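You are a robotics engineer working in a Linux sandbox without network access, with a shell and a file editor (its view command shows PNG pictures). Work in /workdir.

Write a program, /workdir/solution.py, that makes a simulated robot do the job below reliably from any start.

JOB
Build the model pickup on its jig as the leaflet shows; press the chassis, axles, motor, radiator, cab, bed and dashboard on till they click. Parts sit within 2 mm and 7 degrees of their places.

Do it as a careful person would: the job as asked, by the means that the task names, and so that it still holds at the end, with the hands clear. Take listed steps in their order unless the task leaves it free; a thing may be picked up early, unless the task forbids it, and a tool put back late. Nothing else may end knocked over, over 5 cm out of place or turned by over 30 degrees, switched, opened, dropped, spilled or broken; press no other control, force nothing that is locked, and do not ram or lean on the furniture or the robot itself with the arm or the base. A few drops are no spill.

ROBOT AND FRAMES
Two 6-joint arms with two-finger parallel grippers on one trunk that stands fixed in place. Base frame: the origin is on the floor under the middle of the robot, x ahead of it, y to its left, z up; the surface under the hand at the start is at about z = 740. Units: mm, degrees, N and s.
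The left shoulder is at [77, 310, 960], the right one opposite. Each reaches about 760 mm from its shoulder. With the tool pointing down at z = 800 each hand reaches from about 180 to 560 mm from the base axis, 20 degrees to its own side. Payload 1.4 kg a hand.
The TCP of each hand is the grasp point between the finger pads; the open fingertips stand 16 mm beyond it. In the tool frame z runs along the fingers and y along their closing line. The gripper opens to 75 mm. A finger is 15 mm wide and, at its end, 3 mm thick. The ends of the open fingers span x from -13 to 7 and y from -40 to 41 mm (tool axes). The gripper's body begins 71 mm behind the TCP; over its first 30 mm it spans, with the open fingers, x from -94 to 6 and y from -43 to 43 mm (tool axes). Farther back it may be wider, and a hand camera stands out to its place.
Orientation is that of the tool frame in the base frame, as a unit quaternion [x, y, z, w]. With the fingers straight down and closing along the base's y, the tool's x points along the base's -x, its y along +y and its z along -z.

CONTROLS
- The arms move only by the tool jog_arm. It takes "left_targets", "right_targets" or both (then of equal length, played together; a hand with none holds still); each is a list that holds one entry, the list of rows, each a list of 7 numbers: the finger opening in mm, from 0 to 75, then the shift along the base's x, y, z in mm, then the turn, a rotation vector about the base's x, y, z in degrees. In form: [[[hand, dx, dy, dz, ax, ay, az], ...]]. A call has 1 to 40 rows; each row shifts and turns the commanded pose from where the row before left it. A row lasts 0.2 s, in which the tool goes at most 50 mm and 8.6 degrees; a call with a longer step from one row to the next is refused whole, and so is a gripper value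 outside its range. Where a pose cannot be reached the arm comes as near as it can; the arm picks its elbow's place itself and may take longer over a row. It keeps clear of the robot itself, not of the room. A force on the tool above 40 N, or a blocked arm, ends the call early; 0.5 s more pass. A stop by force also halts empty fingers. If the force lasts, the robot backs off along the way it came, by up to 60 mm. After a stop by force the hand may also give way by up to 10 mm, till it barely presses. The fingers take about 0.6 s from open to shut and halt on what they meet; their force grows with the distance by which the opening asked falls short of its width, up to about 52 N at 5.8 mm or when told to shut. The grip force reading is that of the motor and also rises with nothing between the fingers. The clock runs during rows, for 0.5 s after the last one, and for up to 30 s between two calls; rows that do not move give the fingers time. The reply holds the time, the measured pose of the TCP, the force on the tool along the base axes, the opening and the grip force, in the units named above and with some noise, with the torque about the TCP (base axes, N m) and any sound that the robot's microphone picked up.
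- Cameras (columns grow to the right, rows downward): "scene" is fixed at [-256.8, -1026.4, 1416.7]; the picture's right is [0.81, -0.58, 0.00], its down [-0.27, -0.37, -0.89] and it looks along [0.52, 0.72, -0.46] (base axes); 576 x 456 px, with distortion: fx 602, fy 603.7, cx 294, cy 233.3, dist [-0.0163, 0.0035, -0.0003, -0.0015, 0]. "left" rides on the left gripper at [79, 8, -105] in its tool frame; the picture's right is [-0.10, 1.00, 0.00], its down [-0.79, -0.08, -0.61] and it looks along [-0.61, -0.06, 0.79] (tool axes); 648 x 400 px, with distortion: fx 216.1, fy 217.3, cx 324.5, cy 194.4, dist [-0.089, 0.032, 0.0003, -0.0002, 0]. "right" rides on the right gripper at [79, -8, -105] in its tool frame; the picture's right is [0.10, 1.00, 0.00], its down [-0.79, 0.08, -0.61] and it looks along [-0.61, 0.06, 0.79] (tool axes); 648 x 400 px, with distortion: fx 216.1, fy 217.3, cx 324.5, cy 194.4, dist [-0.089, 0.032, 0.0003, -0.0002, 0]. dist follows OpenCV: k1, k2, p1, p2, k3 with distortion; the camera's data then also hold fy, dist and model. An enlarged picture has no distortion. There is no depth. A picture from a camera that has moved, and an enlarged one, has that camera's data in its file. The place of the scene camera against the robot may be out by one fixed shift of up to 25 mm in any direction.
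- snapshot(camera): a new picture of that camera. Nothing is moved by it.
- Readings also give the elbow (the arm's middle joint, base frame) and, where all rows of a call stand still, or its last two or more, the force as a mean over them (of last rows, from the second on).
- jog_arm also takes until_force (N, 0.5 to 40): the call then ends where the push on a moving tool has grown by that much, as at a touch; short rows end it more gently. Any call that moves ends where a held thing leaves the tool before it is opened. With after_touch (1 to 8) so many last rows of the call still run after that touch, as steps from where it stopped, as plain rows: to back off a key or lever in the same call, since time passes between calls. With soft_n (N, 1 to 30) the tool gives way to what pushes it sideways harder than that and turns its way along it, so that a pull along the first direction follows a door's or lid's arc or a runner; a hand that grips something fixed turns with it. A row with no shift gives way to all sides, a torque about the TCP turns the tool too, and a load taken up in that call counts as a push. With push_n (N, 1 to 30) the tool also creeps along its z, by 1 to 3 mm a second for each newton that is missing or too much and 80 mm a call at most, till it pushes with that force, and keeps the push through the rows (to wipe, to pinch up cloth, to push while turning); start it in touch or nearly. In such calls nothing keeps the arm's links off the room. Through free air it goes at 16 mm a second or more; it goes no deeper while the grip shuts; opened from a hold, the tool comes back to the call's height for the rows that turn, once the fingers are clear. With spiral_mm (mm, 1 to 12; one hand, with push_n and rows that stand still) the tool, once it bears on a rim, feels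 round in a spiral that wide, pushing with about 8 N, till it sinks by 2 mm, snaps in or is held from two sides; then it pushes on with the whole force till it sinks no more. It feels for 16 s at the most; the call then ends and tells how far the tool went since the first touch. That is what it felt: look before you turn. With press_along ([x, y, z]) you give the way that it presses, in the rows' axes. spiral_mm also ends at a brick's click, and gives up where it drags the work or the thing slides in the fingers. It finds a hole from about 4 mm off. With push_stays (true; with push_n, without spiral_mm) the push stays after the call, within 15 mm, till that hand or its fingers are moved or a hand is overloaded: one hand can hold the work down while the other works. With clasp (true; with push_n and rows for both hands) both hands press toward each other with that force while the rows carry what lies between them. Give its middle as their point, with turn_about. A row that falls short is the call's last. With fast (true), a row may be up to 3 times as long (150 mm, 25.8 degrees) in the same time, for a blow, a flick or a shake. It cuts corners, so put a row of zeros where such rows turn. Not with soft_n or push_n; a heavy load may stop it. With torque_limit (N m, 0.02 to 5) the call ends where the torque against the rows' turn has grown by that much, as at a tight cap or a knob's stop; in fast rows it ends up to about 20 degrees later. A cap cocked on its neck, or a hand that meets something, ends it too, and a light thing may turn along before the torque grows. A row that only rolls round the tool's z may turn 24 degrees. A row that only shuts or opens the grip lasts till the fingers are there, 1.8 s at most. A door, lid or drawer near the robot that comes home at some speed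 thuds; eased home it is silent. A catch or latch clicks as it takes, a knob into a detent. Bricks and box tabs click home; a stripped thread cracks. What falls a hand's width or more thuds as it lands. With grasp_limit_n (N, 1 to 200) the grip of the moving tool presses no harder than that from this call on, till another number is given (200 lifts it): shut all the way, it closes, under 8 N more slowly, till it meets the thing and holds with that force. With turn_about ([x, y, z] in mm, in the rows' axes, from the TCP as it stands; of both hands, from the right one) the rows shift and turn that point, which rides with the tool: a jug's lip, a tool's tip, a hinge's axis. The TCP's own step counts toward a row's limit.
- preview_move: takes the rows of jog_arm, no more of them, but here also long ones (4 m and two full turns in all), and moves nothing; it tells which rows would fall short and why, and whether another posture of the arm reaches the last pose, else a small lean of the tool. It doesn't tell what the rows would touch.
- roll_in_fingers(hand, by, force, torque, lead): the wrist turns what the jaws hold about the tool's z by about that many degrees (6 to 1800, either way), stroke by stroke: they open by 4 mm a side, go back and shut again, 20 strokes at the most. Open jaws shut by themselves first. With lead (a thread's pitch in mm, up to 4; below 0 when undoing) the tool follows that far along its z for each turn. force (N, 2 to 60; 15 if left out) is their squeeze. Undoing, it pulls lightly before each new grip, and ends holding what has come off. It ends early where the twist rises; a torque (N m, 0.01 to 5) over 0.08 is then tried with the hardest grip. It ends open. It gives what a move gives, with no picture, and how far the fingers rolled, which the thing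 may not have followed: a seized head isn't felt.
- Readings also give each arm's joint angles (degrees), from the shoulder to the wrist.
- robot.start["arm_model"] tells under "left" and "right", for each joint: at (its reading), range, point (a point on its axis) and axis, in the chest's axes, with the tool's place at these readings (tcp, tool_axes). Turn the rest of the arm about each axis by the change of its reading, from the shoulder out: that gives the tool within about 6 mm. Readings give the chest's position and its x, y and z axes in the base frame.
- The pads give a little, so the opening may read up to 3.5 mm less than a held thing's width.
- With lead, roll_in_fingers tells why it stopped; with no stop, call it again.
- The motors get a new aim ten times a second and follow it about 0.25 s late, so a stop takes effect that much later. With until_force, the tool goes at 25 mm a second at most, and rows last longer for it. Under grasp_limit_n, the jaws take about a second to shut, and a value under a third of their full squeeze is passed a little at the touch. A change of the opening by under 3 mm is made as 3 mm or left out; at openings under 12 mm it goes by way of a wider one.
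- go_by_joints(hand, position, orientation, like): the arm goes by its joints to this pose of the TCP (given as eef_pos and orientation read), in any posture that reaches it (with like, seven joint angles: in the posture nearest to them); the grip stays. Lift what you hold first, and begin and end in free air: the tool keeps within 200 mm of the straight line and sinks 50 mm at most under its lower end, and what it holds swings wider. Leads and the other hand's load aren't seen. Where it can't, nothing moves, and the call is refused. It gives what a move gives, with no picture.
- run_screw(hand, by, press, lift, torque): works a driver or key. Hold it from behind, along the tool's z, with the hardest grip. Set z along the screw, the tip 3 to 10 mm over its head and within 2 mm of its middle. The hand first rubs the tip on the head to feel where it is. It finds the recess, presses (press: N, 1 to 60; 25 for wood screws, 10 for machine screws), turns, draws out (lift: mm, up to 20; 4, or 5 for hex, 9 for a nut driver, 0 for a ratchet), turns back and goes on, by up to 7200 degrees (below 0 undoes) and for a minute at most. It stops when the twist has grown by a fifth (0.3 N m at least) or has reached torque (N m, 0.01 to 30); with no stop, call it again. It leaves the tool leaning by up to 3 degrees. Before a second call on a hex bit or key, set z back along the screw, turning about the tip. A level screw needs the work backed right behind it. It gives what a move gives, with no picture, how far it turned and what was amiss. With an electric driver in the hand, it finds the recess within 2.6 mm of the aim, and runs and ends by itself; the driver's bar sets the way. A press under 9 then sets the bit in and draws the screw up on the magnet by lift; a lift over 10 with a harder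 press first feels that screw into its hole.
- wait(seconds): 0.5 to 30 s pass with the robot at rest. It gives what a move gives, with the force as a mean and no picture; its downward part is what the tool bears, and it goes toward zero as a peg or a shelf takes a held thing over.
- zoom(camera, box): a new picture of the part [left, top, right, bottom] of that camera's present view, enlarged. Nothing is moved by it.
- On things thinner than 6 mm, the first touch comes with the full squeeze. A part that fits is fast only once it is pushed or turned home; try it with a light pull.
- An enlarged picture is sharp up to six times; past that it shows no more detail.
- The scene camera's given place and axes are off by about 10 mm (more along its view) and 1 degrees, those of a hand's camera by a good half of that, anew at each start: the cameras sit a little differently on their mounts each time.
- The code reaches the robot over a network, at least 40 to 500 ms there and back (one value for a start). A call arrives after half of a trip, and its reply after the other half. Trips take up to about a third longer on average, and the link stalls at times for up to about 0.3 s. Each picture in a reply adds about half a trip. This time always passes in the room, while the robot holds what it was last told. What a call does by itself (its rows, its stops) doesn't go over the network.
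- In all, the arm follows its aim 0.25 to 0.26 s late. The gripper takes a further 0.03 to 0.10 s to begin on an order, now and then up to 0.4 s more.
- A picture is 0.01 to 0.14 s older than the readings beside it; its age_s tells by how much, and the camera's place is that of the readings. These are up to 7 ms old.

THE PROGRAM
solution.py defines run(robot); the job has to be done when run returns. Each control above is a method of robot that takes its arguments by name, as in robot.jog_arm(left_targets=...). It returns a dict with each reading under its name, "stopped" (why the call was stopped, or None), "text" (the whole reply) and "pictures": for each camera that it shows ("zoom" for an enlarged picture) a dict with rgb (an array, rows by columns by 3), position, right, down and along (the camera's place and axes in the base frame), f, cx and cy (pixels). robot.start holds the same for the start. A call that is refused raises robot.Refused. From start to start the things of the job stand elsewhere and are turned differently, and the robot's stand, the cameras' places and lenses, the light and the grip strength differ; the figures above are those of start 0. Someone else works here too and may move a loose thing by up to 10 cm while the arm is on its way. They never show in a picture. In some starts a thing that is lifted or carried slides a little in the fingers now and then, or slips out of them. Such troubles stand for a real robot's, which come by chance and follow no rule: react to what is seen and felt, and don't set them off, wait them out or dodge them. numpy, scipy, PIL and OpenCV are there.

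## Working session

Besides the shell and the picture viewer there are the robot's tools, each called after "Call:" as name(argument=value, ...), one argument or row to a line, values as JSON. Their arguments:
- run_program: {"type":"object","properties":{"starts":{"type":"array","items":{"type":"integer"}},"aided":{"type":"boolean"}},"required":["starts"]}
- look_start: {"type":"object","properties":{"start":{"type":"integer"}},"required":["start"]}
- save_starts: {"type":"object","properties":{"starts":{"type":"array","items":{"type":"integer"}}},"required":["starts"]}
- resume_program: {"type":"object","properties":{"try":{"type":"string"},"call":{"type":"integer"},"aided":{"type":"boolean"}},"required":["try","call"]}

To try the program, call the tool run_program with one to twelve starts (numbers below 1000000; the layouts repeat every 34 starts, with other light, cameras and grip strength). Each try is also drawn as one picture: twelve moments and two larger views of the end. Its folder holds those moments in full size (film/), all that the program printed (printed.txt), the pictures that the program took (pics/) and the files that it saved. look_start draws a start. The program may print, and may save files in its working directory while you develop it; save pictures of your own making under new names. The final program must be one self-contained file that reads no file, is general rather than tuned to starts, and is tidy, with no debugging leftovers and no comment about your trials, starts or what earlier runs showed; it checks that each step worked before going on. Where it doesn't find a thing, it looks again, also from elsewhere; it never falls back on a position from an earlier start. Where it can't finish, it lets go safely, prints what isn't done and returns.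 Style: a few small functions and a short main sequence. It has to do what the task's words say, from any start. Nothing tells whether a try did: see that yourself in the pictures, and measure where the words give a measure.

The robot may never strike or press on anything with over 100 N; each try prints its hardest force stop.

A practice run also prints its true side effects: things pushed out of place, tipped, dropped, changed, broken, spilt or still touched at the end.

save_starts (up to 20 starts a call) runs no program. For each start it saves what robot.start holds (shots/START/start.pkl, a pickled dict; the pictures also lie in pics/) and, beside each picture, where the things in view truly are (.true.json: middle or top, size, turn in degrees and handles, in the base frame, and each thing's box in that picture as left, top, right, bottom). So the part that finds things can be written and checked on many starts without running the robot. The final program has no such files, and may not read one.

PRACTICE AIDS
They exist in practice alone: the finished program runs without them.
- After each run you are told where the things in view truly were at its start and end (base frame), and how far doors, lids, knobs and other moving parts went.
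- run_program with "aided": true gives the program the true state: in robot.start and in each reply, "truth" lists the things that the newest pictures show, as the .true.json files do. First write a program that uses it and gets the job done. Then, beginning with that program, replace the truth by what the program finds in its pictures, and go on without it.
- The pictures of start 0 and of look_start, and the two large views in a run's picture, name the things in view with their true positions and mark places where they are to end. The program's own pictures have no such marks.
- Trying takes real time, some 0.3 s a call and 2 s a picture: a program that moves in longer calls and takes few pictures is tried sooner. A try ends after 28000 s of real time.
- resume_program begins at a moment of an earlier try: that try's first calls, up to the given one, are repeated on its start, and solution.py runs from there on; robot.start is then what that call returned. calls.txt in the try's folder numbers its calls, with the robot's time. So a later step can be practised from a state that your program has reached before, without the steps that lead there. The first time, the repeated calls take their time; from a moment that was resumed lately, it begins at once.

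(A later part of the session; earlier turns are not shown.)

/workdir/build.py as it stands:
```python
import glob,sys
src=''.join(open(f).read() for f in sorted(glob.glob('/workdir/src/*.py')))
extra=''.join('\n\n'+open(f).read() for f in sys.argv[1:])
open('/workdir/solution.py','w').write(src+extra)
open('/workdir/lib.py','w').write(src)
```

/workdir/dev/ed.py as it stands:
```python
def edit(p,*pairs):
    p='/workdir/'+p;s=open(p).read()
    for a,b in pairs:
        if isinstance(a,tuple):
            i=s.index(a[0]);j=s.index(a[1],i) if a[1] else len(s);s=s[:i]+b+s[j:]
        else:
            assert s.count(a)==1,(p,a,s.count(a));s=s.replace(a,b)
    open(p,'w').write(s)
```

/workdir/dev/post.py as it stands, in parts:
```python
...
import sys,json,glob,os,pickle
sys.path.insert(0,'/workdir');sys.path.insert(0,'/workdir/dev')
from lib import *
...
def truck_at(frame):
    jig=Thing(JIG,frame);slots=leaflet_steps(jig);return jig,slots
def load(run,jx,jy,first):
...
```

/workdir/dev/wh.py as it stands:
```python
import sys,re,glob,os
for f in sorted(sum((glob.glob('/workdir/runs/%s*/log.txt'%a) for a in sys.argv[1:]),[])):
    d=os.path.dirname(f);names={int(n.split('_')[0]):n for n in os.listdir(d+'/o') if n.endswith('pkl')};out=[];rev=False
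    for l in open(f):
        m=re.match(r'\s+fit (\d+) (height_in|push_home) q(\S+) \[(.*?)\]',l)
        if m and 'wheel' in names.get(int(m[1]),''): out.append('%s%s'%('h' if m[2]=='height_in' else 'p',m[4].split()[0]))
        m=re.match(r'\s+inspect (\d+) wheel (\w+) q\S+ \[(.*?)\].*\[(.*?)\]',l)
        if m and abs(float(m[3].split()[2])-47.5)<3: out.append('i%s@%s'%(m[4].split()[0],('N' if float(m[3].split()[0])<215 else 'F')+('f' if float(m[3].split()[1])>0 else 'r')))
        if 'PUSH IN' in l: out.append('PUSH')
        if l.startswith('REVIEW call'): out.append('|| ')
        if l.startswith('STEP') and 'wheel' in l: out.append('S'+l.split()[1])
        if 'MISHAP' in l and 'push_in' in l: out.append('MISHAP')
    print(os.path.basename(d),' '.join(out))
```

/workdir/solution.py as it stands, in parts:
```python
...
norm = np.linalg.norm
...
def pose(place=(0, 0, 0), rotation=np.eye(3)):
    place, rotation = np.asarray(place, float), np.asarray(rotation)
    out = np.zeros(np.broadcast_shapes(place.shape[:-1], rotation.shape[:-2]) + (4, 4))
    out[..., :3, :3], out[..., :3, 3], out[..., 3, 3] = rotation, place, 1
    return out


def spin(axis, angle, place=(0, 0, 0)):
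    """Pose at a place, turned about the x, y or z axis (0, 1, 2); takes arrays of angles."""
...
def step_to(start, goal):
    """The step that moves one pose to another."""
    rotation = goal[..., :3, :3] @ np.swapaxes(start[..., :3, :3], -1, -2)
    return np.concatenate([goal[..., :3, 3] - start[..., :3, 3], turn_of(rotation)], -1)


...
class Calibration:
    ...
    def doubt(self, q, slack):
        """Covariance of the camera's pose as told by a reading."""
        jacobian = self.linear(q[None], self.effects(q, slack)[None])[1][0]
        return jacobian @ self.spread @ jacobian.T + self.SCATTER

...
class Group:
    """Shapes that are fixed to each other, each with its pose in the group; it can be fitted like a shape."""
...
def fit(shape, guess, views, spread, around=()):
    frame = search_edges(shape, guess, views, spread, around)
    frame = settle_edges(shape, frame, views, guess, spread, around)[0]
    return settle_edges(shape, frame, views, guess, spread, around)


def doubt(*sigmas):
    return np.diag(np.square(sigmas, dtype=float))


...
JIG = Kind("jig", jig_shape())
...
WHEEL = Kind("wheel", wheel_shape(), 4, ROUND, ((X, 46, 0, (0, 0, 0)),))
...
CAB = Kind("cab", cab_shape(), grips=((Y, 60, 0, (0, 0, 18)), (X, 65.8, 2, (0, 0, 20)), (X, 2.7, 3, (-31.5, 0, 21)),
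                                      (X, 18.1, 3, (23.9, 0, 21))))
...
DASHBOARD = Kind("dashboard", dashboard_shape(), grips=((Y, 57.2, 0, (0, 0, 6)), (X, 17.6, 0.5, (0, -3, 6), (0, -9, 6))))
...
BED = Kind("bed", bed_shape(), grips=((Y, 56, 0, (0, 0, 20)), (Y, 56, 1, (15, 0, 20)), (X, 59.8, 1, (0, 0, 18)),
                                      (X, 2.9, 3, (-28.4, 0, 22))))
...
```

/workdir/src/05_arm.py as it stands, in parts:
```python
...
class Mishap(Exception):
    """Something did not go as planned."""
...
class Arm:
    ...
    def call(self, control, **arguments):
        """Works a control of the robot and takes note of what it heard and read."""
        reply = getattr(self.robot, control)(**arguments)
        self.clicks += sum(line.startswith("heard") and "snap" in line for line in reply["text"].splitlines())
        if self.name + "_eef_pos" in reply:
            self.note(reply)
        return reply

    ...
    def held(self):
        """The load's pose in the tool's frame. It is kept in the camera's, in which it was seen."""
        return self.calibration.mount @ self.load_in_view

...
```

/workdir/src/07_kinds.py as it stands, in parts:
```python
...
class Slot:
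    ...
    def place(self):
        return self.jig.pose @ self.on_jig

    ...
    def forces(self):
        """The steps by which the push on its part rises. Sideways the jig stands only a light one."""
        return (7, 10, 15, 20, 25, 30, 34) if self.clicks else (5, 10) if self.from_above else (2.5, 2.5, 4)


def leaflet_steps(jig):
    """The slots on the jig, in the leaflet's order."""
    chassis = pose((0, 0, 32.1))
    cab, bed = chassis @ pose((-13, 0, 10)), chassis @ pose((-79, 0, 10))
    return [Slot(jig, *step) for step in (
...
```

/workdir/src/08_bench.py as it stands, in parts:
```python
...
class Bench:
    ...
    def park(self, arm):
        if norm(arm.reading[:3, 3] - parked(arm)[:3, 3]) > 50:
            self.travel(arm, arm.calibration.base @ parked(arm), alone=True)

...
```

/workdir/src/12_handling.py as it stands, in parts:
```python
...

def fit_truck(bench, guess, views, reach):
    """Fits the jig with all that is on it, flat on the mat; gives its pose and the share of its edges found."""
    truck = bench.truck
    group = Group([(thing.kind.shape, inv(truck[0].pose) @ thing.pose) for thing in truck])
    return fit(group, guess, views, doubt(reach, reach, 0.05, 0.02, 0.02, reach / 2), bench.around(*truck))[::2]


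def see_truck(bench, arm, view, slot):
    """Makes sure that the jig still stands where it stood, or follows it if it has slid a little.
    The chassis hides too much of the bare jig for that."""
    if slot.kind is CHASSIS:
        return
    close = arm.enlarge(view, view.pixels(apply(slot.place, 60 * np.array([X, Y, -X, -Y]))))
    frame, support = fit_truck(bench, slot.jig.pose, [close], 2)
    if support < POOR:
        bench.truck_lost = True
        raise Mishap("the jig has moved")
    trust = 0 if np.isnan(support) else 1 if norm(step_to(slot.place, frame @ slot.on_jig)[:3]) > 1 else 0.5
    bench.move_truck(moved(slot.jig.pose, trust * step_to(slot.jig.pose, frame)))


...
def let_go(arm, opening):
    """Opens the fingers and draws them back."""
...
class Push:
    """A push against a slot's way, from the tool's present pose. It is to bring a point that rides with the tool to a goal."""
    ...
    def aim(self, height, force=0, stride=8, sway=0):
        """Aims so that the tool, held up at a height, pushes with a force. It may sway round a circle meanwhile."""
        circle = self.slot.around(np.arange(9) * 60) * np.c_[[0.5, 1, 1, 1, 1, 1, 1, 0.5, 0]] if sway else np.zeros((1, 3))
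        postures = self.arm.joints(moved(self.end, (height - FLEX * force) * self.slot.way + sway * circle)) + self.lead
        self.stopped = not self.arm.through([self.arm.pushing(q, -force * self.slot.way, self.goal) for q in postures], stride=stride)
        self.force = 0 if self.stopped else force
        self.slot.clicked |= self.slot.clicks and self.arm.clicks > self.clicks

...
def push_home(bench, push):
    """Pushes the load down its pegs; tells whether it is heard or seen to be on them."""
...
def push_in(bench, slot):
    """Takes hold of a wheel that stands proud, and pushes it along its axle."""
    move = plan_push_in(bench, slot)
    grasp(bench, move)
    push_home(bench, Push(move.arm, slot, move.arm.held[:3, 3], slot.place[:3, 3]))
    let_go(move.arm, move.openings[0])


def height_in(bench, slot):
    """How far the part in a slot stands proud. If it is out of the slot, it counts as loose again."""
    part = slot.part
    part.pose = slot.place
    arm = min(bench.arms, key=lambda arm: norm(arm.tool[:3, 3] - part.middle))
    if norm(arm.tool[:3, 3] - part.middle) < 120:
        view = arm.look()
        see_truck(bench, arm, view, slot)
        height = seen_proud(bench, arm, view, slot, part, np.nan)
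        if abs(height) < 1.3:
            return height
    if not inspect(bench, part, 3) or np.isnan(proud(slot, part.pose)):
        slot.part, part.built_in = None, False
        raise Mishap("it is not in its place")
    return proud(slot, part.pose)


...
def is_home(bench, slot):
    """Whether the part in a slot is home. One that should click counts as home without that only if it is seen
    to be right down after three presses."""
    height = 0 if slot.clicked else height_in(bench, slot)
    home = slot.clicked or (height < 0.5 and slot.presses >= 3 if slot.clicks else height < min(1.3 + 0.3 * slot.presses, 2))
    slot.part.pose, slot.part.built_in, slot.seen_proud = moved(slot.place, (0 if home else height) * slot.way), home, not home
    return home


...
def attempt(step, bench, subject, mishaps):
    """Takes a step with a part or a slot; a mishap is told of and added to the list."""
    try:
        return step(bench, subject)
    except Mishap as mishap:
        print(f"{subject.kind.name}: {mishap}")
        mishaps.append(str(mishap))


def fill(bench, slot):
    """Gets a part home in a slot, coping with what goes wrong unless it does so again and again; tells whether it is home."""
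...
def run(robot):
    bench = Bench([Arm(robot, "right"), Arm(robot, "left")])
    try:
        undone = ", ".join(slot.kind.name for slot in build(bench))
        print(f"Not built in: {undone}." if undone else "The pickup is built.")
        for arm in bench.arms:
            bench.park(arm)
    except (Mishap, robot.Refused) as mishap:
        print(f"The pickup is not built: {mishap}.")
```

```bash
cd /workdir; sed -n '/^class Arm/,/def through/p' src/05_arm.py; sed -n '/def park/,/^$/p' src/08_bench.py; sed -n '/def travel/,/^$/p' src/08_bench.py; head -30 src/01_geometry.py
```

```text
class Arm:
    """One arm, moved to poses of the world."""

    def __init__(self, robot, name):
        self.robot, self.name, self.side = robot, name, 1 if name == "right" else -1
        self.q, self.slack, self.clicks, self.mat = None, np.zeros(6), 0, np.log([90, 80, 120], dtype=np.float32)
        self.forget()
        self.note(robot.start)
        self.camera_as_told = apply(inv(self.reading), robot.start["pictures"][name]["position"])
        self.aim, self.adrift, self.opening = self.reading, True, OPEN
        self.load, self.load_in_view, self.load_gap = None, None, 0

    def forget(self):
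        """Begins its calibration anew."""
        self.calibration, self.last_sight = Calibration(self.side), (np.zeros(6), np.zeros(6))

    def call(self, control, **arguments):
        """Works a control of the robot and takes note of what it heard and read."""
        reply = getattr(self.robot, control)(**arguments)
        self.clicks += sum(line.startswith("heard") and "snap" in line for line in reply["text"].splitlines())
        if self.name + "_eef_pos" in reply:
            self.note(reply)
        return reply

    def note(self, reply):
        self.reading = pose(reply[self.name + "_eef_pos"], Rotation.from_quat(reply[self.name + "_orientation"]).as_matrix())
        q = joints_for(self.side, self.reading)
        if self.q is not None:
            self.slack = np.clip(self.slack + (q - self.q) / 0.14, -1, 1)
        self.q, self.gap, self.reply = q, reply[self.name + "_finger_gap"], reply
        self.force = np.array(reply.get(self.name + "_mean force", reply[self.name + "_ft_force"]))

    def remainder(self, q):
        """What the calibration left unexplained in the last sight; it holds only near that posture."""
        seen_at, step = self.last_sight
        return step * np.exp(-norm(q - seen_at) ** 2 / 25 ** 2)

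    @property
    def tool(self):
        return moved(self.calibration.tool(self.q, self.slack), self.remainder(self.q))

    @property
    def held(self):
        """The load's pose in the tool's frame. It is kept in the camera's, in which it was seen."""
        return self.calibration.mount @ self.load_in_view

    def hold(self, load, held):
        self.load, self.load_in_view, self.load_gap = load, inv(self.calibration.mount) @ held, self.gap

    def release(self):
        """Gives up the load where it is."""
        self.load.pose, self.load = self.tool @ self.held, None

    def rough_joints(self, tools):
        return joints_for(self.side, moved(inv(self.calibration.base) @ tools, -self.calibration.shift)) - self.calibration.zeros

    def joints(self, tools):
        """The joint readings at which the tool has these poses, backlash left aside."""
        q = rough = self.rough_joints(tools)
        for _ in range(3):
            q = q + (rough - self.rough_joints(self.calibration.tool(q, 0))).clip(-4, 4)
        return q

    def exact_joints(self, tool):
        q = self.joints(moved(tool, -self.remainder(self.rough_joints(tool))))
        way = q - (self.q + self.calibration.backlash * self.slack)
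        return q - self.calibration.backlash * np.where(abs(way) > 0.03, np.sign(way), self.slack)

    def margin(self, tools):
        """How far the joints, as read and as they truly stand, are from their stops in these poses."""
        read, true = self.rough_joints(tools), joints_for(self.side, inv(self.calibration.base) @ tools)
        return np.min([joint_margin(read), joint_margin(true), read[..., 2] - STRETCHED - norm(self.calibration.shift)], 0)

    def shapes(self):
        """The hand and its load, each with its pose in the tool's frame."""
        return [(hand_shape(round(max(self.gap, self.opening))), pose())] + ([(self.load.kind.shape, self.held)] if self.load else [])

    def raised(self, q, height, share):
        """The posture with the hand and its load at least at a height, and a share of the way to where it has most play."""
        tool = self.calibration.tool(q, 0)
        way = (apply(self.calibration.base, (330, -230 * self.side, 900)) - tool[:3, 3]) * (1, 1, 0)
        lowest = min(apply(tool @ held, shape.outline)[:, 2].min() for shape, held in self.shapes())
        step = share * way + Z * max(0, height - lowest)
        return self.joints(moved(tool, step)) if step.any() else q

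    def play(self, aims):
        """Runs through commanded poses of the base frame; tells whether the arm kept up with them."""
        for first in range(0, len(aims), 40):
            path = np.array([self.aim, *aims[first:first + 40]])
            rows = np.c_[np.full(len(path) - 1, self.opening), step_to(path[:-1], path[1:])]
            reply = self.call("jog_arm", **{self.name + "_targets": [rows.round(4).tolist()]})
            stopped = reply["stopped"] or "short" in reply["text"]
            self.aim, self.adrift = (self.reading, True) if stopped else (path[-1], self.adrift)
            if self.load and self.gap < max(self.load_gap - 5, self.load_gap / 2):
                name = self.load.kind.name
                self.release()
                raise Mishap(f"the {name} slipped out of the fingers")
            if stopped:
                return False
        return True

    def anchor(self):
        """After a stop the commanded pose is known only roughly; this sets it anew. Needs free air."""
        if self.adrift:
            try:
                reply = self.call("go_by_joints", hand=self.name, position=self.aim[:3, 3].tolist(), like=self.reply[self.name + "_joint angles"],
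                                  orientation=Rotation.from_matrix(self.aim[:3, :3]).as_quat().tolist())
            except self.robot.Refused:
                return
            self.adrift = bool(reply["stopped"])

    def through(self, postures, rest=1, stride=40):
def parked(arm):
    """The tool's pose, in the base frame, when the arm is out of the way."""
    return tool_down((250, -430 * arm.side, 1000))

    def park(self, arm):
        if norm(arm.reading[:3, 3] - parked(arm)[:3, 3]) > 50:
            self.travel(arm, arm.calibration.base @ parked(arm), alone=True)

    def travel(self, arm, tool, alone=False):
        """Moves an arm through free air to a pose, with the other one out of the way."""
        for other in self.arms:
            if other is not arm and not alone:
                self.park(other)
        for stride in (30 if arm.load else 40, 15):
            way = self.way_to(arm, tool)
            arrived = way and arm.through(way, rest=2, stride=stride)
            if arm.held_up:
                arm.straight(moved(arm.tool, 40 * Z))
                raise Mishap("the hand has met something")
            if arrived:
                return arm.anchor()
            if room_at_trunk(arm, arm.tool, *arm.shapes()[0]) < 5:
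                arm.straight(moved(arm.tool, 20 * arm.calibration.base[:3, 0]))
        raise Mishap("the arm has no free way")

"""Builds the model pickup on its jig.

The world frame is that of the cutting mat: the origin lies in the middle of its near edge, x points
away from the robot, y to the left, z up from its top. The mat's grid tells where a hand's camera
truly is, and shape models of the parts, fitted to the edges in the pictures, tell where the parts are.
Lengths are in mm, angles in degrees.
"""
import itertools
from dataclasses import dataclass, field, replace
from functools import cached_property, lru_cache

import cv2
import numpy as np
from scipy import ndimage
from scipy.optimize import milp
from scipy.spatial import ConvexHull, cKDTree
from scipy.spatial.transform import Rotation

cv2.setNumThreads(1)
norm = np.linalg.norm
X, Y, Z = np.eye(3)


# ---------------------------------------------------------------- poses

def turn(vector):
    """Rotation matrix of a rotation vector."""
    return Rotation.from_rotvec(np.radians(vector).reshape(-1, 3)).as_matrix().reshape(*np.shape(vector), 3)
```

```bash
cd /workdir; export OMP_NUM_THREADS=1 OPENBLAS_NUM_THREADS=1; cat > /tmp/e.py <<'EOF'
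import sys;sys.path.insert(0,'/workdir/dev')
from ed import edit
edit('src/01_geometry.py',("import itertools\nfrom dataclasses","import itertools\nfrom contextlib import suppress\nfrom dataclasses"))
edit('src/05_arm.py',
("""        reply = getattr(self.robot, control)(**arguments)
""","""        try:
            reply = getattr(self.robot, control)(**arguments)
        except self.robot.Refused as refusal:
            raise Mishap(f"{control} was refused") from refusal
"""),
("""            try:
                reply = self.call("go_by_joints", hand=self.name, position=self.aim[:3, 3].tolist(), like=self.reply[self.name + "_joint angles"],
                                  orientation=Rotation.from_matrix(self.aim[:3, :3]).as_quat().tolist())
            except self.robot.Refused:
                return
            self.adrift = bool(reply["stopped"])
""","""            with suppress(Mishap):
                reply = self.call("go_by_joints", hand=self.name, position=self.aim[:3, 3].tolist(), like=self.reply[self.name + "_joint angles"],
                                  orientation=Rotation.from_matrix(self.aim[:3, :3]).as_quat().tolist())
                self.adrift = bool(reply["stopped"])
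"""))
edit('src/07_kinds.py',
("""if self.from_above else (2.5, 2.5, 4)
""","""if self.from_above else (2.5, 2.5, 4)

    @property
    def leeway(self):
        \"\"\"How far its part may be seen to stand proud; a little farther with each press that it has had.\"\"\"
        return min((1.3 if self.from_above else 1.1) + 0.3 * self.presses, 2)
"""))
edit('src/12_handling.py',
("""    push_home(bench, Push(move.arm, slot, move.arm.held[:3, 3], slot.place[:3, 3]))
    let_go(move.arm, move.openings[0])
""","""    try:
        push_home(bench, Push(move.arm, slot, move.arm.held[:3, 3], slot.place[:3, 3]))
    finally:
        let_go(move.arm, move.openings[0])
"""),
("""    part = slot.part
    part.pose = slot.place
    arm = min(""","""    part = slot.part
    part.pose, part.built_in = slot.place, False
    arm = min("""),
("        if abs(height) < 1.3:\n","        if abs(height) < slot.leeway:\n"),
("        slot.part, part.built_in = None, False\n","        slot.part = None\n"),
("else height < min(1.3 + 0.3 * slot.presses, 2))","else height < slot.leeway)"),
("""        for arm in bench.arms:
            bench.park(arm)
    except (Mishap, robot.Refused) as mishap:
        print(f"The pickup is not built: {mishap}.")
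""","""    except Mishap as mishap:
        print(f"The pickup is not built: {mishap}.")
    for arm in bench.arms:
        with suppress(Mishap):
            bench.park(arm)
"""))
EOF
python /tmp/e.py; python build.py; python -m py_compile solution.py; grep -n "Refused" solution.py; sed -n '/^class Thing/,/^class Bench/p' src/08_bench.py; sed -n '/^class Bench/,/def way_to/p' src/08_bench.py; grep -n "\.loose" src/*.py | cut -c1-160
```

```text
734:        except self.robot.Refused as refusal:
class Thing:
    kind: Kind
    pose: np.ndarray
    quality: float = 0.0
    built_in: bool = False

    @property
    def loose(self):
        return self.kind in PARTS and not self.built_in

    @property
    def cloud(self):
        return apply(self.pose, self.kind.shape.cloud)

    @property
    def samples(self):
        """Some points all over it."""
        return apply(self.pose, self.kind.shape.cloud[::len(self.kind.shape.cloud) // 30])

    @property
    def inner(self):
        """Points just under its skin."""
        return apply(self.pose, self.kind.shape.skin[:, :3] - 1.3 * self.kind.shape.skin[:, 3:6])

    @property
    def middle(self):
        return apply(self.pose, self.kind.shape.middle)

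    @property
    def evidence(self):
        """How much of the pictures it explains; parts stand upright more often than not."""
        eyes = apply(inv(self.pose), self.middle + 500 * (spin(2, [0, 120, 240]) @ spin(1, 30))[:, :3, 2])
        length = np.mean([self.kind.shape.seen_edges(eye)[:, 3].sum() for eye in eyes])
        return (self.quality - 0.4 + 0.04 * (self.pose[2, 2] > 0.9)) * length ** 0.6

    @property
    def footprint(self):
        return cv2.convexHull(apply(self.pose, self.kind.shape.outline)[:, :2].astype(np.float32))[:, 0]

    @property
    def heights(self):
        return np.percentile(apply(self.pose, self.kind.shape.outline)[:, 2], (0, 100))


def on_mat(points, margin):
    return (abs(points[..., 0] - MAT_DEPTH / 2) < MAT_DEPTH / 2 + margin) & (abs(points[..., 1]) < MAT_HALF_WIDTH + margin)


def ground(points):
    """Height of the mat or the table under points."""
    return np.where(on_mat(points, 3), 0.0, -MAT_THICKNESS)


def room_in(shape, frame, points, reach):
    """How near the points come to a shape, up to the reach."""
    local = apply(inv(frame), points)
    near = ((local > shape.corners.min(0) - reach) & (local < shape.corners.max(0) + reach)).all(1)
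    return shape.depth(local[near], reach).min(initial=reach)


def room_below(corners, frames):
    points = apply(frames, corners)
    return (points[..., 2] - ground(points)).min(-1)


def settled(kind, frame):
    """The pose in which a part comes to rest on the bare bench when it is let go in this one."""
    rests = np.array([rest for rest, _ in kind.rests])[:, None] @ kind.turns
    up = max(rests[..., 2, :3].reshape(-1, 3), key=lambda up: up @ frame[2, :3])
    frame = stepped(kind.shape, frame, np.r_[0, 0, 0, Rotation.align_vectors([Z], [frame[:3, :3] @ up])[0].as_rotvec(degrees=True)])
    return moved(frame, -room_below(kind.shape.outline, frame) * Z)


def drop_of(thing, points):
    """How far a thing can fall before it meets the bench or the points."""
    heights = np.arange(0, room_below(thing.kind.shape.outline, thing.pose) + 2, 2)
    return next((height for height in heights if room_in(thing.kind.shape, moved(thing.pose, -height * Z), points, 2) < 1), max(heights, default=0))


def arm_balls(arm, q):
    """Middles of balls of 55 mm that cover the forearm."""
    frames = links(arm.side, q)
    elbow, wrist = (apply(arm.calibration.base, frames[k][..., :3, 3]) for k in (2, 3))
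    return np.stack([wrist + share * (elbow - wrist) for share in (0, 0.25, 0.5)], -2)


def room_at_shelf(shape, frames):
    """How near a shape, in poses of the base frame, comes to the shoulders and to the shelf on which they stand."""
    x, _, z = np.moveaxis(apply(frames, shape.edges[::2, :3]), -1, 0)
    return np.minimum(np.maximum(x - 162, z - 860), x - 130).min(-1)


def room_at_trunk(arm, tools, shape, held=np.eye(4)):
    """The same for a shape at an arm's tool: truly, and by the readings, with which the robot guards itself."""
    room = room_at_shelf(shape, inv(arm.calibration.base) @ tools @ held)
    return room if (room > 45).all() else np.minimum(room + 3, room_at_shelf(shape, links(arm.side, arm.joints(tools))[-1] @ held) - 4)


def room_from(things, spots):
    """How far spots lie outside of the things' footprints."""
    footprints = [thing.footprint for thing in things]
    return np.array([min((-cv2.pointPolygonTest(footprint, tuple(spot), True) for footprint in footprints), default=99)
                     for spot in spots[:, :2].tolist()])


def parked(arm):
    """The tool's pose, in the base frame, when the arm is out of the way."""
    return tool_down((250, -430 * arm.side, 1000))


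class Bench:
class Bench:
    """What stands on the table, and the arms' ways over it."""
    LIFTS = ((-99, 0), *itertools.product((50, 80, 115, 150), (0, 0.2)), *itertools.product((80, 130, 180), (0.4, 0.7, 1)))

    def __init__(self, arms):
        self.arms = arms
        self.things, self.clutter, self.slots = [], np.zeros((0, 3)), []
        self.suspects, self.failed_moves, self.truck_lost = [], [], False

    def all_of(self, kind):
        return [thing for thing in self.things if thing.kind is kind]

    @property
    def truck(self):
        """The jig and the parts on it."""
        return self.all_of(JIG) + [thing for thing in self.things if thing.built_in]

    @property
    def model(self):
        """The parts as they are to stand."""
        return [Thing(slot.kind, slot.place) for slot in self.slots]

    def move_truck(self, frame):
        jig, *parts = self.truck
        for part in parts:
            part.pose = frame @ inv(jig.pose) @ part.pose
        jig.pose = frame

    def add(self, things):
        self.things += things
        self.clutter = self.clutter[room_from(things, self.clutter) > 12]

    def missing(self, kinds):
        counts = {kind: kind.count - len(self.all_of(kind)) for kind in kinds}
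        return {kind: count for kind, count in counts.items() if count > 0}

    def beside(self, thing):
        """The other things, which it cannot reach into. The wheels stand in slots of the rack."""
        return [other for other in self.things if other is not thing and (other.kind, thing.kind) != (RACK, WHEEL)]

    def around(self, *but):
        return [(thing.kind.shape, thing.pose) for thing in self.things if thing not in but]

    def points(self, *but):
        return np.vstack([self.clutter, *(thing.cloud for thing in self.things if thing not in but)])

    def room_on_way(self, arm, postures, points, shapes):
        """The least room of the arm and of the shapes at its tool in these postures."""
        tools, least = arm.calibration.tool(postures, 0), 15.0
        for tool, balls in zip(tools, arm_balls(arm, postures)):
            for shape, held in shapes:
                high = points[points[:, 2] > apply(tool @ held, shape.outline)[:, 2].min() - least]
                least = min(least, room_in(shape, tool @ held, high, least), room_below(shape.outline, tool @ held))
            high = points[points[:, 2] > balls[:, 2].min() - 70]
            least = min(least, norm(high[:, None] - balls, axis=2).min(initial=np.inf) - 55)
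        return min(least, *(room_at_trunk(arm, tools, *shape).min() for shape in shapes))

    def way_to(self, arm, tool):
src/10_survey.py:72:    bench.things = [thing for thing in bench.things if not thing.loose]
src/12_handling.py:74:            if inspect(bench, thing, 2 if thing.loose else 4):
src/12_handling.py:448:    for part in [thing for thing in bench.things if thing.loose]:
src/12_handling.py:460:    near = sorted((other for other in bench.things if other.loose and other is not part and distance(other) < 130), key=distance)
```

```bash
cd /workdir; export OMP_NUM_THREADS=1 OPENBLAS_NUM_THREADS=1; cat > /tmp/e.py <<'EOF'
import sys;sys.path.insert(0,'/workdir/dev')
from ed import edit
edit('src/12_handling.py',
("""    part.pose, part.built_in = slot.place, False
    arm = min(""","""    part.pose = slot.place
    arm = min("""),
("""        slot.part = None
        raise Mishap("it is not in its place")""","""        slot.part, part.built_in = None, False
        raise Mishap("it is not in its place")"""),
("""def fit_truck(bench, guess, views, reach):
    \"\"\"Fits the jig with all that is on it, flat on the mat; gives its pose and the share of its edges found.\"\"\"
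    truck = bench.truck
""","""def fit_truck(bench, guess, views, reach, but=None):
    \"\"\"Fits the jig with what is on it, flat on the mat; gives its pose and the share of its edges found.\"\"\"
    truck = [thing for thing in bench.truck if thing is not but]
"""),
("fit_truck(bench, slot.jig.pose, [close], 2)","fit_truck(bench, slot.jig.pose, [close], 2, slot.part)"))
EOF
python /tmp/e.py; python build.py; python -m py_compile solution.py; diff runs/063_start118/solution.py solution.py; md5sum solution.py; tar czf backup/$(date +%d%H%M).tgz src dev/*.py
```

```text
8a9
> from contextlib import suppress
731c732,735
<         reply = getattr(self.robot, control)(**arguments)
---
>         try:
>             reply = getattr(self.robot, control)(**arguments)
>         except self.robot.Refused as refusal:
>             raise Mishap(f"{control} was refused") from refusal
817c821
<             try:
---
>             with suppress(Mishap):
820,822c824
<             except self.robot.Refused:
<                 return
<             self.adrift = bool(reply["stopped"])
---
>                 self.adrift = bool(reply["stopped"])
1155a1158,1162
>     @property
>     def leeway(self):
>         """How far its part may be seen to stand proud; a little farther with each press that it has had."""
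>         return min((1.3 if self.from_above else 1.1) + 0.3 * self.presses, 2)
> 
2324,2326c2331,2333
< def fit_truck(bench, guess, views, reach):
<     """Fits the jig with all that is on it, flat on the mat; gives its pose and the share of its edges found."""
<     truck = bench.truck
---
> def fit_truck(bench, guess, views, reach, but=None):
>     """Fits the jig with what is on it, flat on the mat; gives its pose and the share of its edges found."""
>     truck = [thing for thing in bench.truck if thing is not but]
2337c2344
<     frame, support = fit_truck(bench, slot.jig.pose, [close], 2)
---
>     frame, support = fit_truck(bench, slot.jig.pose, [close], 2, slot.part)
2576,2577c2583,2586
<     push_home(bench, Push(move.arm, slot, move.arm.held[:3, 3], slot.place[:3, 3]))
<     let_go(move.arm, move.openings[0])
---
>     try:
>         push_home(bench, Push(move.arm, slot, move.arm.held[:3, 3], slot.place[:3, 3]))
>     finally:
>         let_go(move.arm, move.openings[0])
2589c2598
<         if abs(height) < 1.3:
---
>         if abs(height) < slot.leeway:
2680c2689
<     home = slot.clicked or (height < 0.5 and slot.presses >= 3 if slot.clicks else height < min(1.3 + 0.3 * slot.presses, 2))
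---
>     home = slot.clicked or (height < 0.5 and slot.presses >= 3 if slot.clicks else height < slot.leeway)
2747,2749c2756
<         for arm in bench.arms:
<             bench.park(arm)
<     except (Mishap, robot.Refused) as mishap:
---
>     except Mishap as mishap:
2750a2758,2760
>     for arm in bench.arms:
>         with suppress(Mishap):
>             bench.park(arm)
64b4f2c32cc8f13c4ce4ca204c4aa416  solution.py
```

Call:
run_program(
  starts=[102,103,104,105,106,107],
)

```text
start 102: the program ran to its end; ended at 2244 s after 1741 calls; force stops 0; side effects: none; picture: runs/064_start102/film.png
truly, at the start (base frame, mm): chrome truck bumper middle [252.0, 267.0, 754.0], turned 123.0 degrees; whitewall wheel middle [384.0, 211.0, 773.0], turned -90.0 degrees; whitewall wheel middle [430.0, 211.0, 773.0], turned -90.0 degrees; chrome truck bumper middle [351.0, 57.0, 754.0], turned -95.0 degrees; whitewall wheel middle [476.0, 211.0, 773.0], turned -90.0 degrees; whitewall wheel middle [522.0, 211.0, 773.0], turned -90.0 degrees; tan bucket seat middle [250.0, -171.0, 763.0], turned 83.0 degrees; tan bucket seat middle [225.0, -242.0, 761.0], turned 5.0 degrees; chrome windshield middle [392.0, -349.0, 761.0], turned -52.0 degrees; chrome roll bar middle [419.0, -437.0, 769.0], turned 158.0 degrees; white fuel tank middle [340.0, -468.0, 756.0], turned 118.0 degrees; black chassis middle [323.0, -90.0, 754.0], turned -90.0 degrees; gray axle middle [438.0, 101.0, 751.0], turned 175.0 degrees; gray axle middle [615.0, 180.0, 751.0], turned -95.0 degrees; yellow truck motor middle [272.0, 164.0, 765.0], turned -49.0 degrees; chrome radiator shell middle [248.0, -68.0, 753.0], turned -121.0 degrees
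truly, at the end (base frame, mm): chrome truck bumper middle [453.0, -208.0, 796.0], turned 90.0 degrees; whitewall wheel middle [411.0, -178.0, 793.0], turned -90.0 degrees; whitewall wheel middle [411.0, 8.0, 793.0], turned -90.0 degrees; chrome truck bumper middle [453.0, 29.0, 796.0], turned -89.0 degrees; whitewall wheel middle [495.0, 8.0, 793.0], turned -90.0 degrees; whitewall wheel middle [495.0, -178.0, 793.0], turned -90.0 degrees; tan bucket seat middle [439.0, -118.0, 815.0], turned -90.0 degrees; tan bucket seat middle [466.0, -119.0, 815.0], turned -90.0 degrees; chrome windshield middle [453.0, -79.0, 842.0], turned 90.0 degrees; chrome roll bar middle [453.0, -151.0, 828.0], turned -90.0 degrees; white fuel tank middle [453.0, -180.0, 818.0], turned -89.0 degrees; black chassis middle [453.0, -90.0, 786.0], turned -90.0 degrees; gray axle middle [453.0, 8.0, 793.0], turned -90.0 degrees; gray axle middle [453.0, -178.0, 793.0], turned -90.0 degrees; yellow truck motor middle [453.0, -43.0, 807.0], turned -90.0 degrees; chrome radiator shell middle [453.0, -9.0, 809.0], turned -89.0 degrees
bumper: the fingers did not close on it as they should
The pickup is built.

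start 103: the program ran to its end; ended at 2129 s after 1671 calls; force stops 0; side effects: none; picture: runs/064_start103/film.png
truly, at the start (base frame, mm): chrome truck bumper middle [592.0, 331.0, 752.0], turned -147.0 degrees; whitewall wheel middle [434.0, 261.0, 773.0], turned -90.0 degrees; whitewall wheel middle [480.0, 261.0, 773.0], turned -90.0 degrees; chrome truck bumper middle [346.0, 230.0, 754.0], turned -90.0 degrees; whitewall wheel middle [526.0, 261.0, 773.0], turned -90.0 degrees; whitewall wheel middle [572.0, 261.0, 773.0], turned -90.0 degrees; tan bucket seat middle [292.0, -126.0, 763.0], turned 74.0 degrees; tan bucket seat middle [350.0, -254.0, 763.0], turned 164.0 degrees; chrome windshield middle [483.0, -232.0, 761.0], turned 49.0 degrees; chrome roll bar middle [399.0, -324.0, 769.0], turned 73.0 degrees; white fuel tank middle [388.0, -391.0, 760.0], turned 14.0 degrees; black chassis middle [373.0, -40.0, 754.0], turned -90.0 degrees; gray axle middle [423.0, 156.0, 751.0], turned 71.0 degrees; gray axle middle [541.0, 203.0, 751.0], turned -81.0 degrees; yellow truck motor middle [297.0, 29.0, 765.0], turned 37.0 degrees; chrome radiator shell middle [299.0, 109.0, 753.0], turned 107.0 degrees
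truly, at the end (base frame, mm): chrome truck bumper middle [503.0, -159.0, 796.0], turned 90.0 degrees; whitewall wheel middle [461.0, -128.0, 793.0], turned -90.0 degrees; whitewall wheel middle [460.0, 58.0, 793.0], turned -90.0 degrees; chrome truck bumper middle [503.0, 79.0, 796.0], turned -90.0 degrees; whitewall wheel middle [546.0, 58.0, 793.0], turned -90.0 degrees; whitewall wheel middle [545.0, -128.0, 793.0], turned -90.0 degrees; tan bucket seat middle [490.0, -69.0, 815.0], turned -90.0 degrees; tan bucket seat middle [517.0, -69.0, 815.0], turned -89.0 degrees; chrome windshield middle [503.0, -29.0, 842.0], turned 90.0 degrees; chrome roll bar middle [503.0, -101.0, 828.0], turned 90.0 degrees; white fuel tank middle [503.0, -130.0, 818.0], turned -90.0 degrees; black chassis middle [503.0, -40.0, 786.0], turned -90.0 degrees; gray axle middle [503.0, 58.0, 793.0], turned 90.0 degrees; gray axle middle [503.0, -128.0, 793.0], turned -90.0 degrees; yellow truck motor middle [503.0, 7.0, 807.0], turned -90.0 degrees; chrome radiator shell middle [503.0, 41.0, 809.0], turned -90.0 degrees
radiator: it has not stayed as it was set down
cab: it has slid in the fingers
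The pickup is built.

start 104: the program ran to its end; ended at 3333 s after 2534 calls; force stops 0; side effects: none; picture: runs/064_start104/film.png
truly, at the start (base frame, mm): chrome truck bumper middle [531.0, 391.0, 751.0], turned -41.0 degrees; whitewall wheel middle [484.0, 311.0, 773.0], turned -90.0 degrees; whitewall wheel middle [530.0, 311.0, 773.0], turned -90.0 degrees; chrome truck bumper middle [429.0, 188.0, 754.0], turned -74.0 degrees; whitewall wheel middle [576.0, 311.0, 773.0], turned -90.0 degrees; whitewall wheel middle [622.0, 311.0, 773.0], turned -90.0 degrees; tan bucket seat middle [375.0, -108.0, 763.0], turned -178.0 degrees; tan bucket seat middle [695.0, -246.0, 763.0], turned 78.0 degrees; chrome windshield middle [423.0, -240.0, 761.0], turned -90.0 degrees; chrome roll bar middle [321.0, -156.0, 763.0], turned 5.0 degrees; white fuel tank middle [653.0, -333.0, 760.0], turned 140.0 degrees; black chassis middle [454.0, 6.0, 754.0], turned -90.0 degrees; gray axle middle [407.0, 68.0, 751.0], turned -178.0 degrees; gray axle middle [702.0, 262.0, 751.0], turned -94.0 degrees; yellow truck motor middle [332.0, 51.0, 764.0], turned -175.0 degrees; chrome radiator shell middle [553.0, 132.0, 753.0], turned -79.0 degrees
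truly, at the end (base frame, mm): chrome truck bumper middle [553.0, -108.0, 796.0], turned 91.0 degrees; whitewall wheel middle [595.0, -78.0, 793.0], turned -89.0 degrees; whitewall wheel middle [511.0, -78.0, 793.0], turned -89.0 degrees; chrome truck bumper middle [552.0, 129.0, 796.0], turned -90.0 degrees; whitewall wheel middle [510.0, 108.0, 793.0], turned -90.0 degrees; whitewall wheel middle [595.0, 108.0, 793.0], turned 90.0 degrees; tan bucket seat middle [539.0, -19.0, 815.0], turned -91.0 degrees; tan bucket seat middle [566.0, -19.0, 815.0], turned -90.0 degrees; chrome windshield middle [552.0, 21.0, 842.0], turned -89.0 degrees; chrome roll bar middle [553.0, -51.0, 828.0], turned -89.0 degrees; white fuel tank middle [553.0, -80.0, 818.0], turned -90.0 degrees; black chassis middle [553.0, 10.0, 786.0], turned -90.0 degrees; gray axle middle [553.0, 108.0, 793.0], turned -90.0 degrees; gray axle middle [553.0, -78.0, 793.0], turned -89.0 degrees; yellow truck motor middle [553.0, 57.0, 807.0], turned -89.0 degrees; chrome radiator shell middle [553.0, 91.0, 809.0], turned -90.0 degrees
axle: it is no longer where it was
cab: it has slid in the fingers
The pickup is built.

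start 105: the program ran to its end; ended at 2497 s after 1875 calls; force stops 0; side effects: none; picture: runs/064_start105/film.png
truly, at the start (base frame, mm): chrome truck bumper middle [327.0, 228.0, 754.0], turned -76.0 degrees; whitewall wheel middle [434.0, 211.0, 773.0], turned -90.0 degrees; whitewall wheel middle [480.0, 211.0, 773.0], turned -90.0 degrees; chrome truck bumper middle [336.0, 148.0, 754.0], turned -112.0 degrees; whitewall wheel middle [526.0, 211.0, 773.0], turned -90.0 degrees; whitewall wheel middle [572.0, 211.0, 773.0], turned -90.0 degrees; tan bucket seat middle [478.0, -353.0, 763.0], turned -17.0 degrees; tan bucket seat middle [430.0, -196.0, 763.0], turned 121.0 degrees; chrome windshield middle [346.0, -266.0, 761.0], turned -108.0 degrees; chrome roll bar middle [541.0, -418.0, 769.0], turned -3.0 degrees; white fuel tank middle [629.0, -398.0, 760.0], turned 100.0 degrees; black chassis middle [290.0, -42.0, 754.0], turned -90.0 degrees; gray axle middle [604.0, 157.0, 751.0], turned -89.0 degrees; gray axle middle [572.0, 9.0, 751.0], turned 2.0 degrees; yellow truck motor middle [395.0, -127.0, 765.0], turned -103.0 degrees; chrome radiator shell middle [390.0, 13.0, 753.0], turned -25.0 degrees
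truly, at the end (base frame, mm): chrome truck bumper middle [503.0, -209.0, 796.0], turned 91.0 degrees; whitewall wheel middle [461.0, -178.0, 793.0], turned -90.0 degrees; whitewall wheel middle [462.0, 8.0, 793.0], turned -90.0 degrees; chrome truck bumper middle [504.0, 29.0, 796.0], turned -90.0 degrees; whitewall wheel middle [546.0, 8.0, 793.0], turned -90.0 degrees; whitewall wheel middle [546.0, -178.0, 793.0], turned 90.0 degrees; tan bucket seat middle [517.0, -119.0, 815.0], turned -91.0 degrees; tan bucket seat middle [490.0, -119.0, 815.0], turned -90.0 degrees; chrome windshield middle [504.0, -79.0, 842.0], turned -90.0 degrees; chrome roll bar middle [503.0, -151.0, 828.0], turned 90.0 degrees; white fuel tank middle [504.0, -180.0, 818.0], turned 90.0 degrees; black chassis middle [504.0, -90.0, 786.0], turned -90.0 degrees; gray axle middle [503.0, -178.0, 793.0], turned 90.0 degrees; gray axle middle [504.0, 8.0, 793.0], turned 90.0 degrees; yellow truck motor middle [504.0, -43.0, 807.0], turned -90.0 degrees; chrome radiator shell middle [504.0, -9.0, 809.0], turned -90.0 degrees
The pickup is built.

start 106: the program ran to its end; ended at 2214 s after 1679 calls; force stops 0; side effects: none; picture: runs/064_start106/film.png
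truly, at the start (base frame, mm): chrome truck bumper middle [264.0, 122.0, 748.0], turned 0.0 degrees; whitewall wheel middle [434.0, 211.0, 773.0], turned -90.0 degrees; whitewall wheel middle [480.0, 211.0, 773.0], turned -90.0 degrees; chrome truck bumper middle [433.0, 60.0, 754.0], turned -11.0 degrees; whitewall wheel middle [526.0, 211.0, 773.0], turned -90.0 degrees; whitewall wheel middle [572.0, 211.0, 773.0], turned -90.0 degrees; tan bucket seat middle [291.0, -63.0, 763.0], turned -129.0 degrees; tan bucket seat middle [357.0, -246.0, 763.0], turned 84.0 degrees; chrome windshield middle [453.0, -278.0, 761.0], turned -161.0 degrees; chrome roll bar middle [470.0, -470.0, 763.0], turned -127.0 degrees; white fuel tank middle [337.0, -463.0, 754.0], turned -79.0 degrees; black chassis middle [373.0, -90.0, 754.0], turned -90.0 degrees; gray axle middle [543.0, 85.0, 751.0], turned -90.0 degrees; gray axle middle [321.0, 57.0, 751.0], turned -88.0 degrees; yellow truck motor middle [451.0, 143.0, 765.0], turned -23.0 degrees; chrome radiator shell middle [365.0, 94.0, 753.0], turned -71.0 degrees
truly, at the end (base frame, mm): chrome truck bumper middle [503.0, -208.0, 796.0], turned 90.0 degrees; whitewall wheel middle [461.0, -178.0, 793.0], turned -91.0 degrees; whitewall wheel middle [461.0, 8.0, 793.0], turned -91.0 degrees; chrome truck bumper middle [504.0, 28.0, 796.0], turned -91.0 degrees; whitewall wheel middle [546.0, 8.0, 793.0], turned -90.0 degrees; whitewall wheel middle [545.0, -178.0, 793.0], turned 89.0 degrees; tan bucket seat middle [516.0, -119.0, 815.0], turned -90.0 degrees; tan bucket seat middle [489.0, -119.0, 815.0], turned -91.0 degrees; chrome windshield middle [503.0, -79.0, 842.0], turned 90.0 degrees; chrome roll bar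 middle [503.0, -151.0, 828.0], turned 89.0 degrees; white fuel tank middle [503.0, -180.0, 818.0], turned -90.0 degrees; black chassis middle [503.0, -90.0, 786.0], turned -90.0 degrees; gray axle middle [504.0, 8.0, 793.0], turned -90.0 degrees; gray axle middle [503.0, -178.0, 793.0], turned -91.0 degrees; yellow truck motor middle [503.0, -43.0, 807.0], turned -90.0 degrees; chrome radiator shell middle [504.0, -9.0, 809.0], turned -90.0 degrees
cab: it is no longer where it was
The pickup is built.

start 107: the program ran to its end; ended at 2669 s after 1985 calls; force stops 0; side effects: none; picture: runs/064_start107/film.png
truly, at the start (base frame, mm): chrome truck bumper middle [297.0, 219.0, 754.0], turned -94.0 degrees; whitewall wheel middle [434.0, 211.0, 773.0], turned -90.0 degrees; whitewall wheel middle [480.0, 211.0, 773.0], turned -90.0 degrees; chrome truck bumper middle [303.0, 21.0, 754.0], turned -119.0 degrees; whitewall wheel middle [526.0, 211.0, 773.0], turned -90.0 degrees; whitewall wheel middle [572.0, 211.0, 773.0], turned -90.0 degrees; tan bucket seat middle [590.0, -181.0, 763.0], turned -88.0 degrees; tan bucket seat middle [434.0, -347.0, 763.0], turned -39.0 degrees; chrome windshield middle [289.0, -294.0, 761.0], turned 158.0 degrees; chrome roll bar middle [304.0, -435.0, 769.0], turned -2.0 degrees; white fuel tank middle [307.0, -372.0, 760.0], turned -105.0 degrees; black chassis middle [416.0, -121.0, 754.0], turned 85.0 degrees; gray axle middle [579.0, -40.0, 751.0], turned -168.0 degrees; gray axle middle [319.0, 142.0, 751.0], turned 89.0 degrees; yellow truck motor middle [559.0, 111.0, 765.0], turned 162.0 degrees; chrome radiator shell middle [370.0, 105.0, 753.0], turned 115.0 degrees
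truly, at the end (base frame, mm): chrome truck bumper middle [502.0, -209.0, 796.0], turned 90.0 degrees; whitewall wheel middle [460.0, -179.0, 793.0], turned -90.0 degrees; whitewall wheel middle [460.0, 7.0, 793.0], turned -90.0 degrees; chrome truck bumper middle [502.0, 28.0, 796.0], turned -90.0 degrees; whitewall wheel middle [545.0, 7.0, 793.0], turned -90.0 degrees; whitewall wheel middle [545.0, -179.0, 793.0], turned -90.0 degrees; tan bucket seat middle [489.0, -120.0, 815.0], turned -90.0 degrees; tan bucket seat middle [516.0, -120.0, 815.0], turned -90.0 degrees; chrome windshield middle [503.0, -80.0, 842.0], turned -90.0 degrees; chrome roll bar middle [502.0, -152.0, 828.0], turned 90.0 degrees; white fuel tank middle [502.0, -181.0, 818.0], turned 90.0 degrees; black chassis middle [502.0, -91.0, 786.0], turned -90.0 degrees; gray axle middle [502.0, 7.0, 793.0], turned -90.0 degrees; gray axle middle [502.0, -179.0, 793.0], turned 90.0 degrees; yellow truck motor middle [502.0, -44.0, 807.0], turned -90.0 degrees; chrome radiator shell middle [502.0, -10.0, 809.0], turned -89.0 degrees
windshield: it has slid in the fingers
The pickup is built.
```

```bash
cd /workdir; export OMP_NUM_THREADS=1 OPENBLAS_NUM_THREADS=1; md5sum solution.py; cat > dev/end.py <<'EOF'
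# offline: every part of the finished truck against its place, from the last pictures of a plain run; usage RUN:jigx:jigy ...
from post import *
for arg in sys.argv[1:]:
    run,jx,jy=arg.split(':');ns=sorted(int(os.path.basename(f).split('_')[0]) for f in glob.glob('/workdir/runs/%s/pics/*zoom.png'%run))
    V=load(run,float(jx),float(jy),ns[-21]-8);jig,slots=truck_at(pose((215.2,0,0))@spin(2,90))
    G=Group([(JIG.shape,pose())]+[(s.kind.shape,s.on_jig) for s in slots if s.kind is not WHEEL])
    jig.pose,_,q=fit(G,jig.pose,V,doubt(1,1,.05,.02,.02,.5),[(WHEEL.shape,s.place) for s in slots if s.kind is WHEEL]);out=[]
    for s in slots:
        if s.kind in(CAB,BED,DASHBOARD):
            f,c,p=fit(s.kind.shape,s.place,V,doubt(1,1,2.6,1.5,1.5,1.5),[(JIG.shape,jig.pose)]+[(o.kind.shape,o.place) for o in slots if o is not s]);d=step_to(s.place,f)
            out.append('%s %.1f mm %.1f deg q%.2f'%(s.kind.name,norm(d[:3]),norm(d[3:]),p))
    print(run,len(V),'views q%.2f |'%q,' | '.join(out),flush=True)
EOF
cd dev; (python end.py 064_start102:453:-90 064_start103:503:-40 064_start104:553:10 & python end.py 064_start105:503:-90 064_start106:503:-90 064_start107:503:-90; wait) 2>&1 | tail -12
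```

```text
64b4f2c32cc8f13c4ce4ca204c4aa416  solution.py
064_start102 25 views q0.62 | cab 0.4 mm 0.2 deg q0.67 | dashboard 0.4 mm 0.8 deg q0.50 | bed 0.2 mm 0.3 deg q0.74
064_start105 23 views q0.61 | cab 0.4 mm 0.5 deg q0.63 | dashboard 0.6 mm 1.2 deg q0.53 | bed 0.3 mm 0.3 deg q0.68
064_start106 23 views q0.60 | cab 0.3 mm 0.6 deg q0.68 | dashboard 0.4 mm 2.5 deg q0.44 | bed 0.3 mm 0.2 deg q0.72
064_start103 22 views q0.64 | cab 0.6 mm 0.5 deg q0.75 | dashboard 2.6 mm 2.1 deg q0.59 | bed 0.3 mm 0.4 deg q0.73
064_start104 21 views q0.60 | cab 0.4 mm 0.5 deg q0.69 | dashboard 0.4 mm 2.0 deg q0.57 | bed 0.2 mm 0.5 deg q0.69
064_start107 24 views q0.67 | cab 0.2 mm 0.3 deg q0.75 | dashboard 0.2 mm 1.0 deg q0.58 | bed 0.3 mm 0.2 deg q0.79
```

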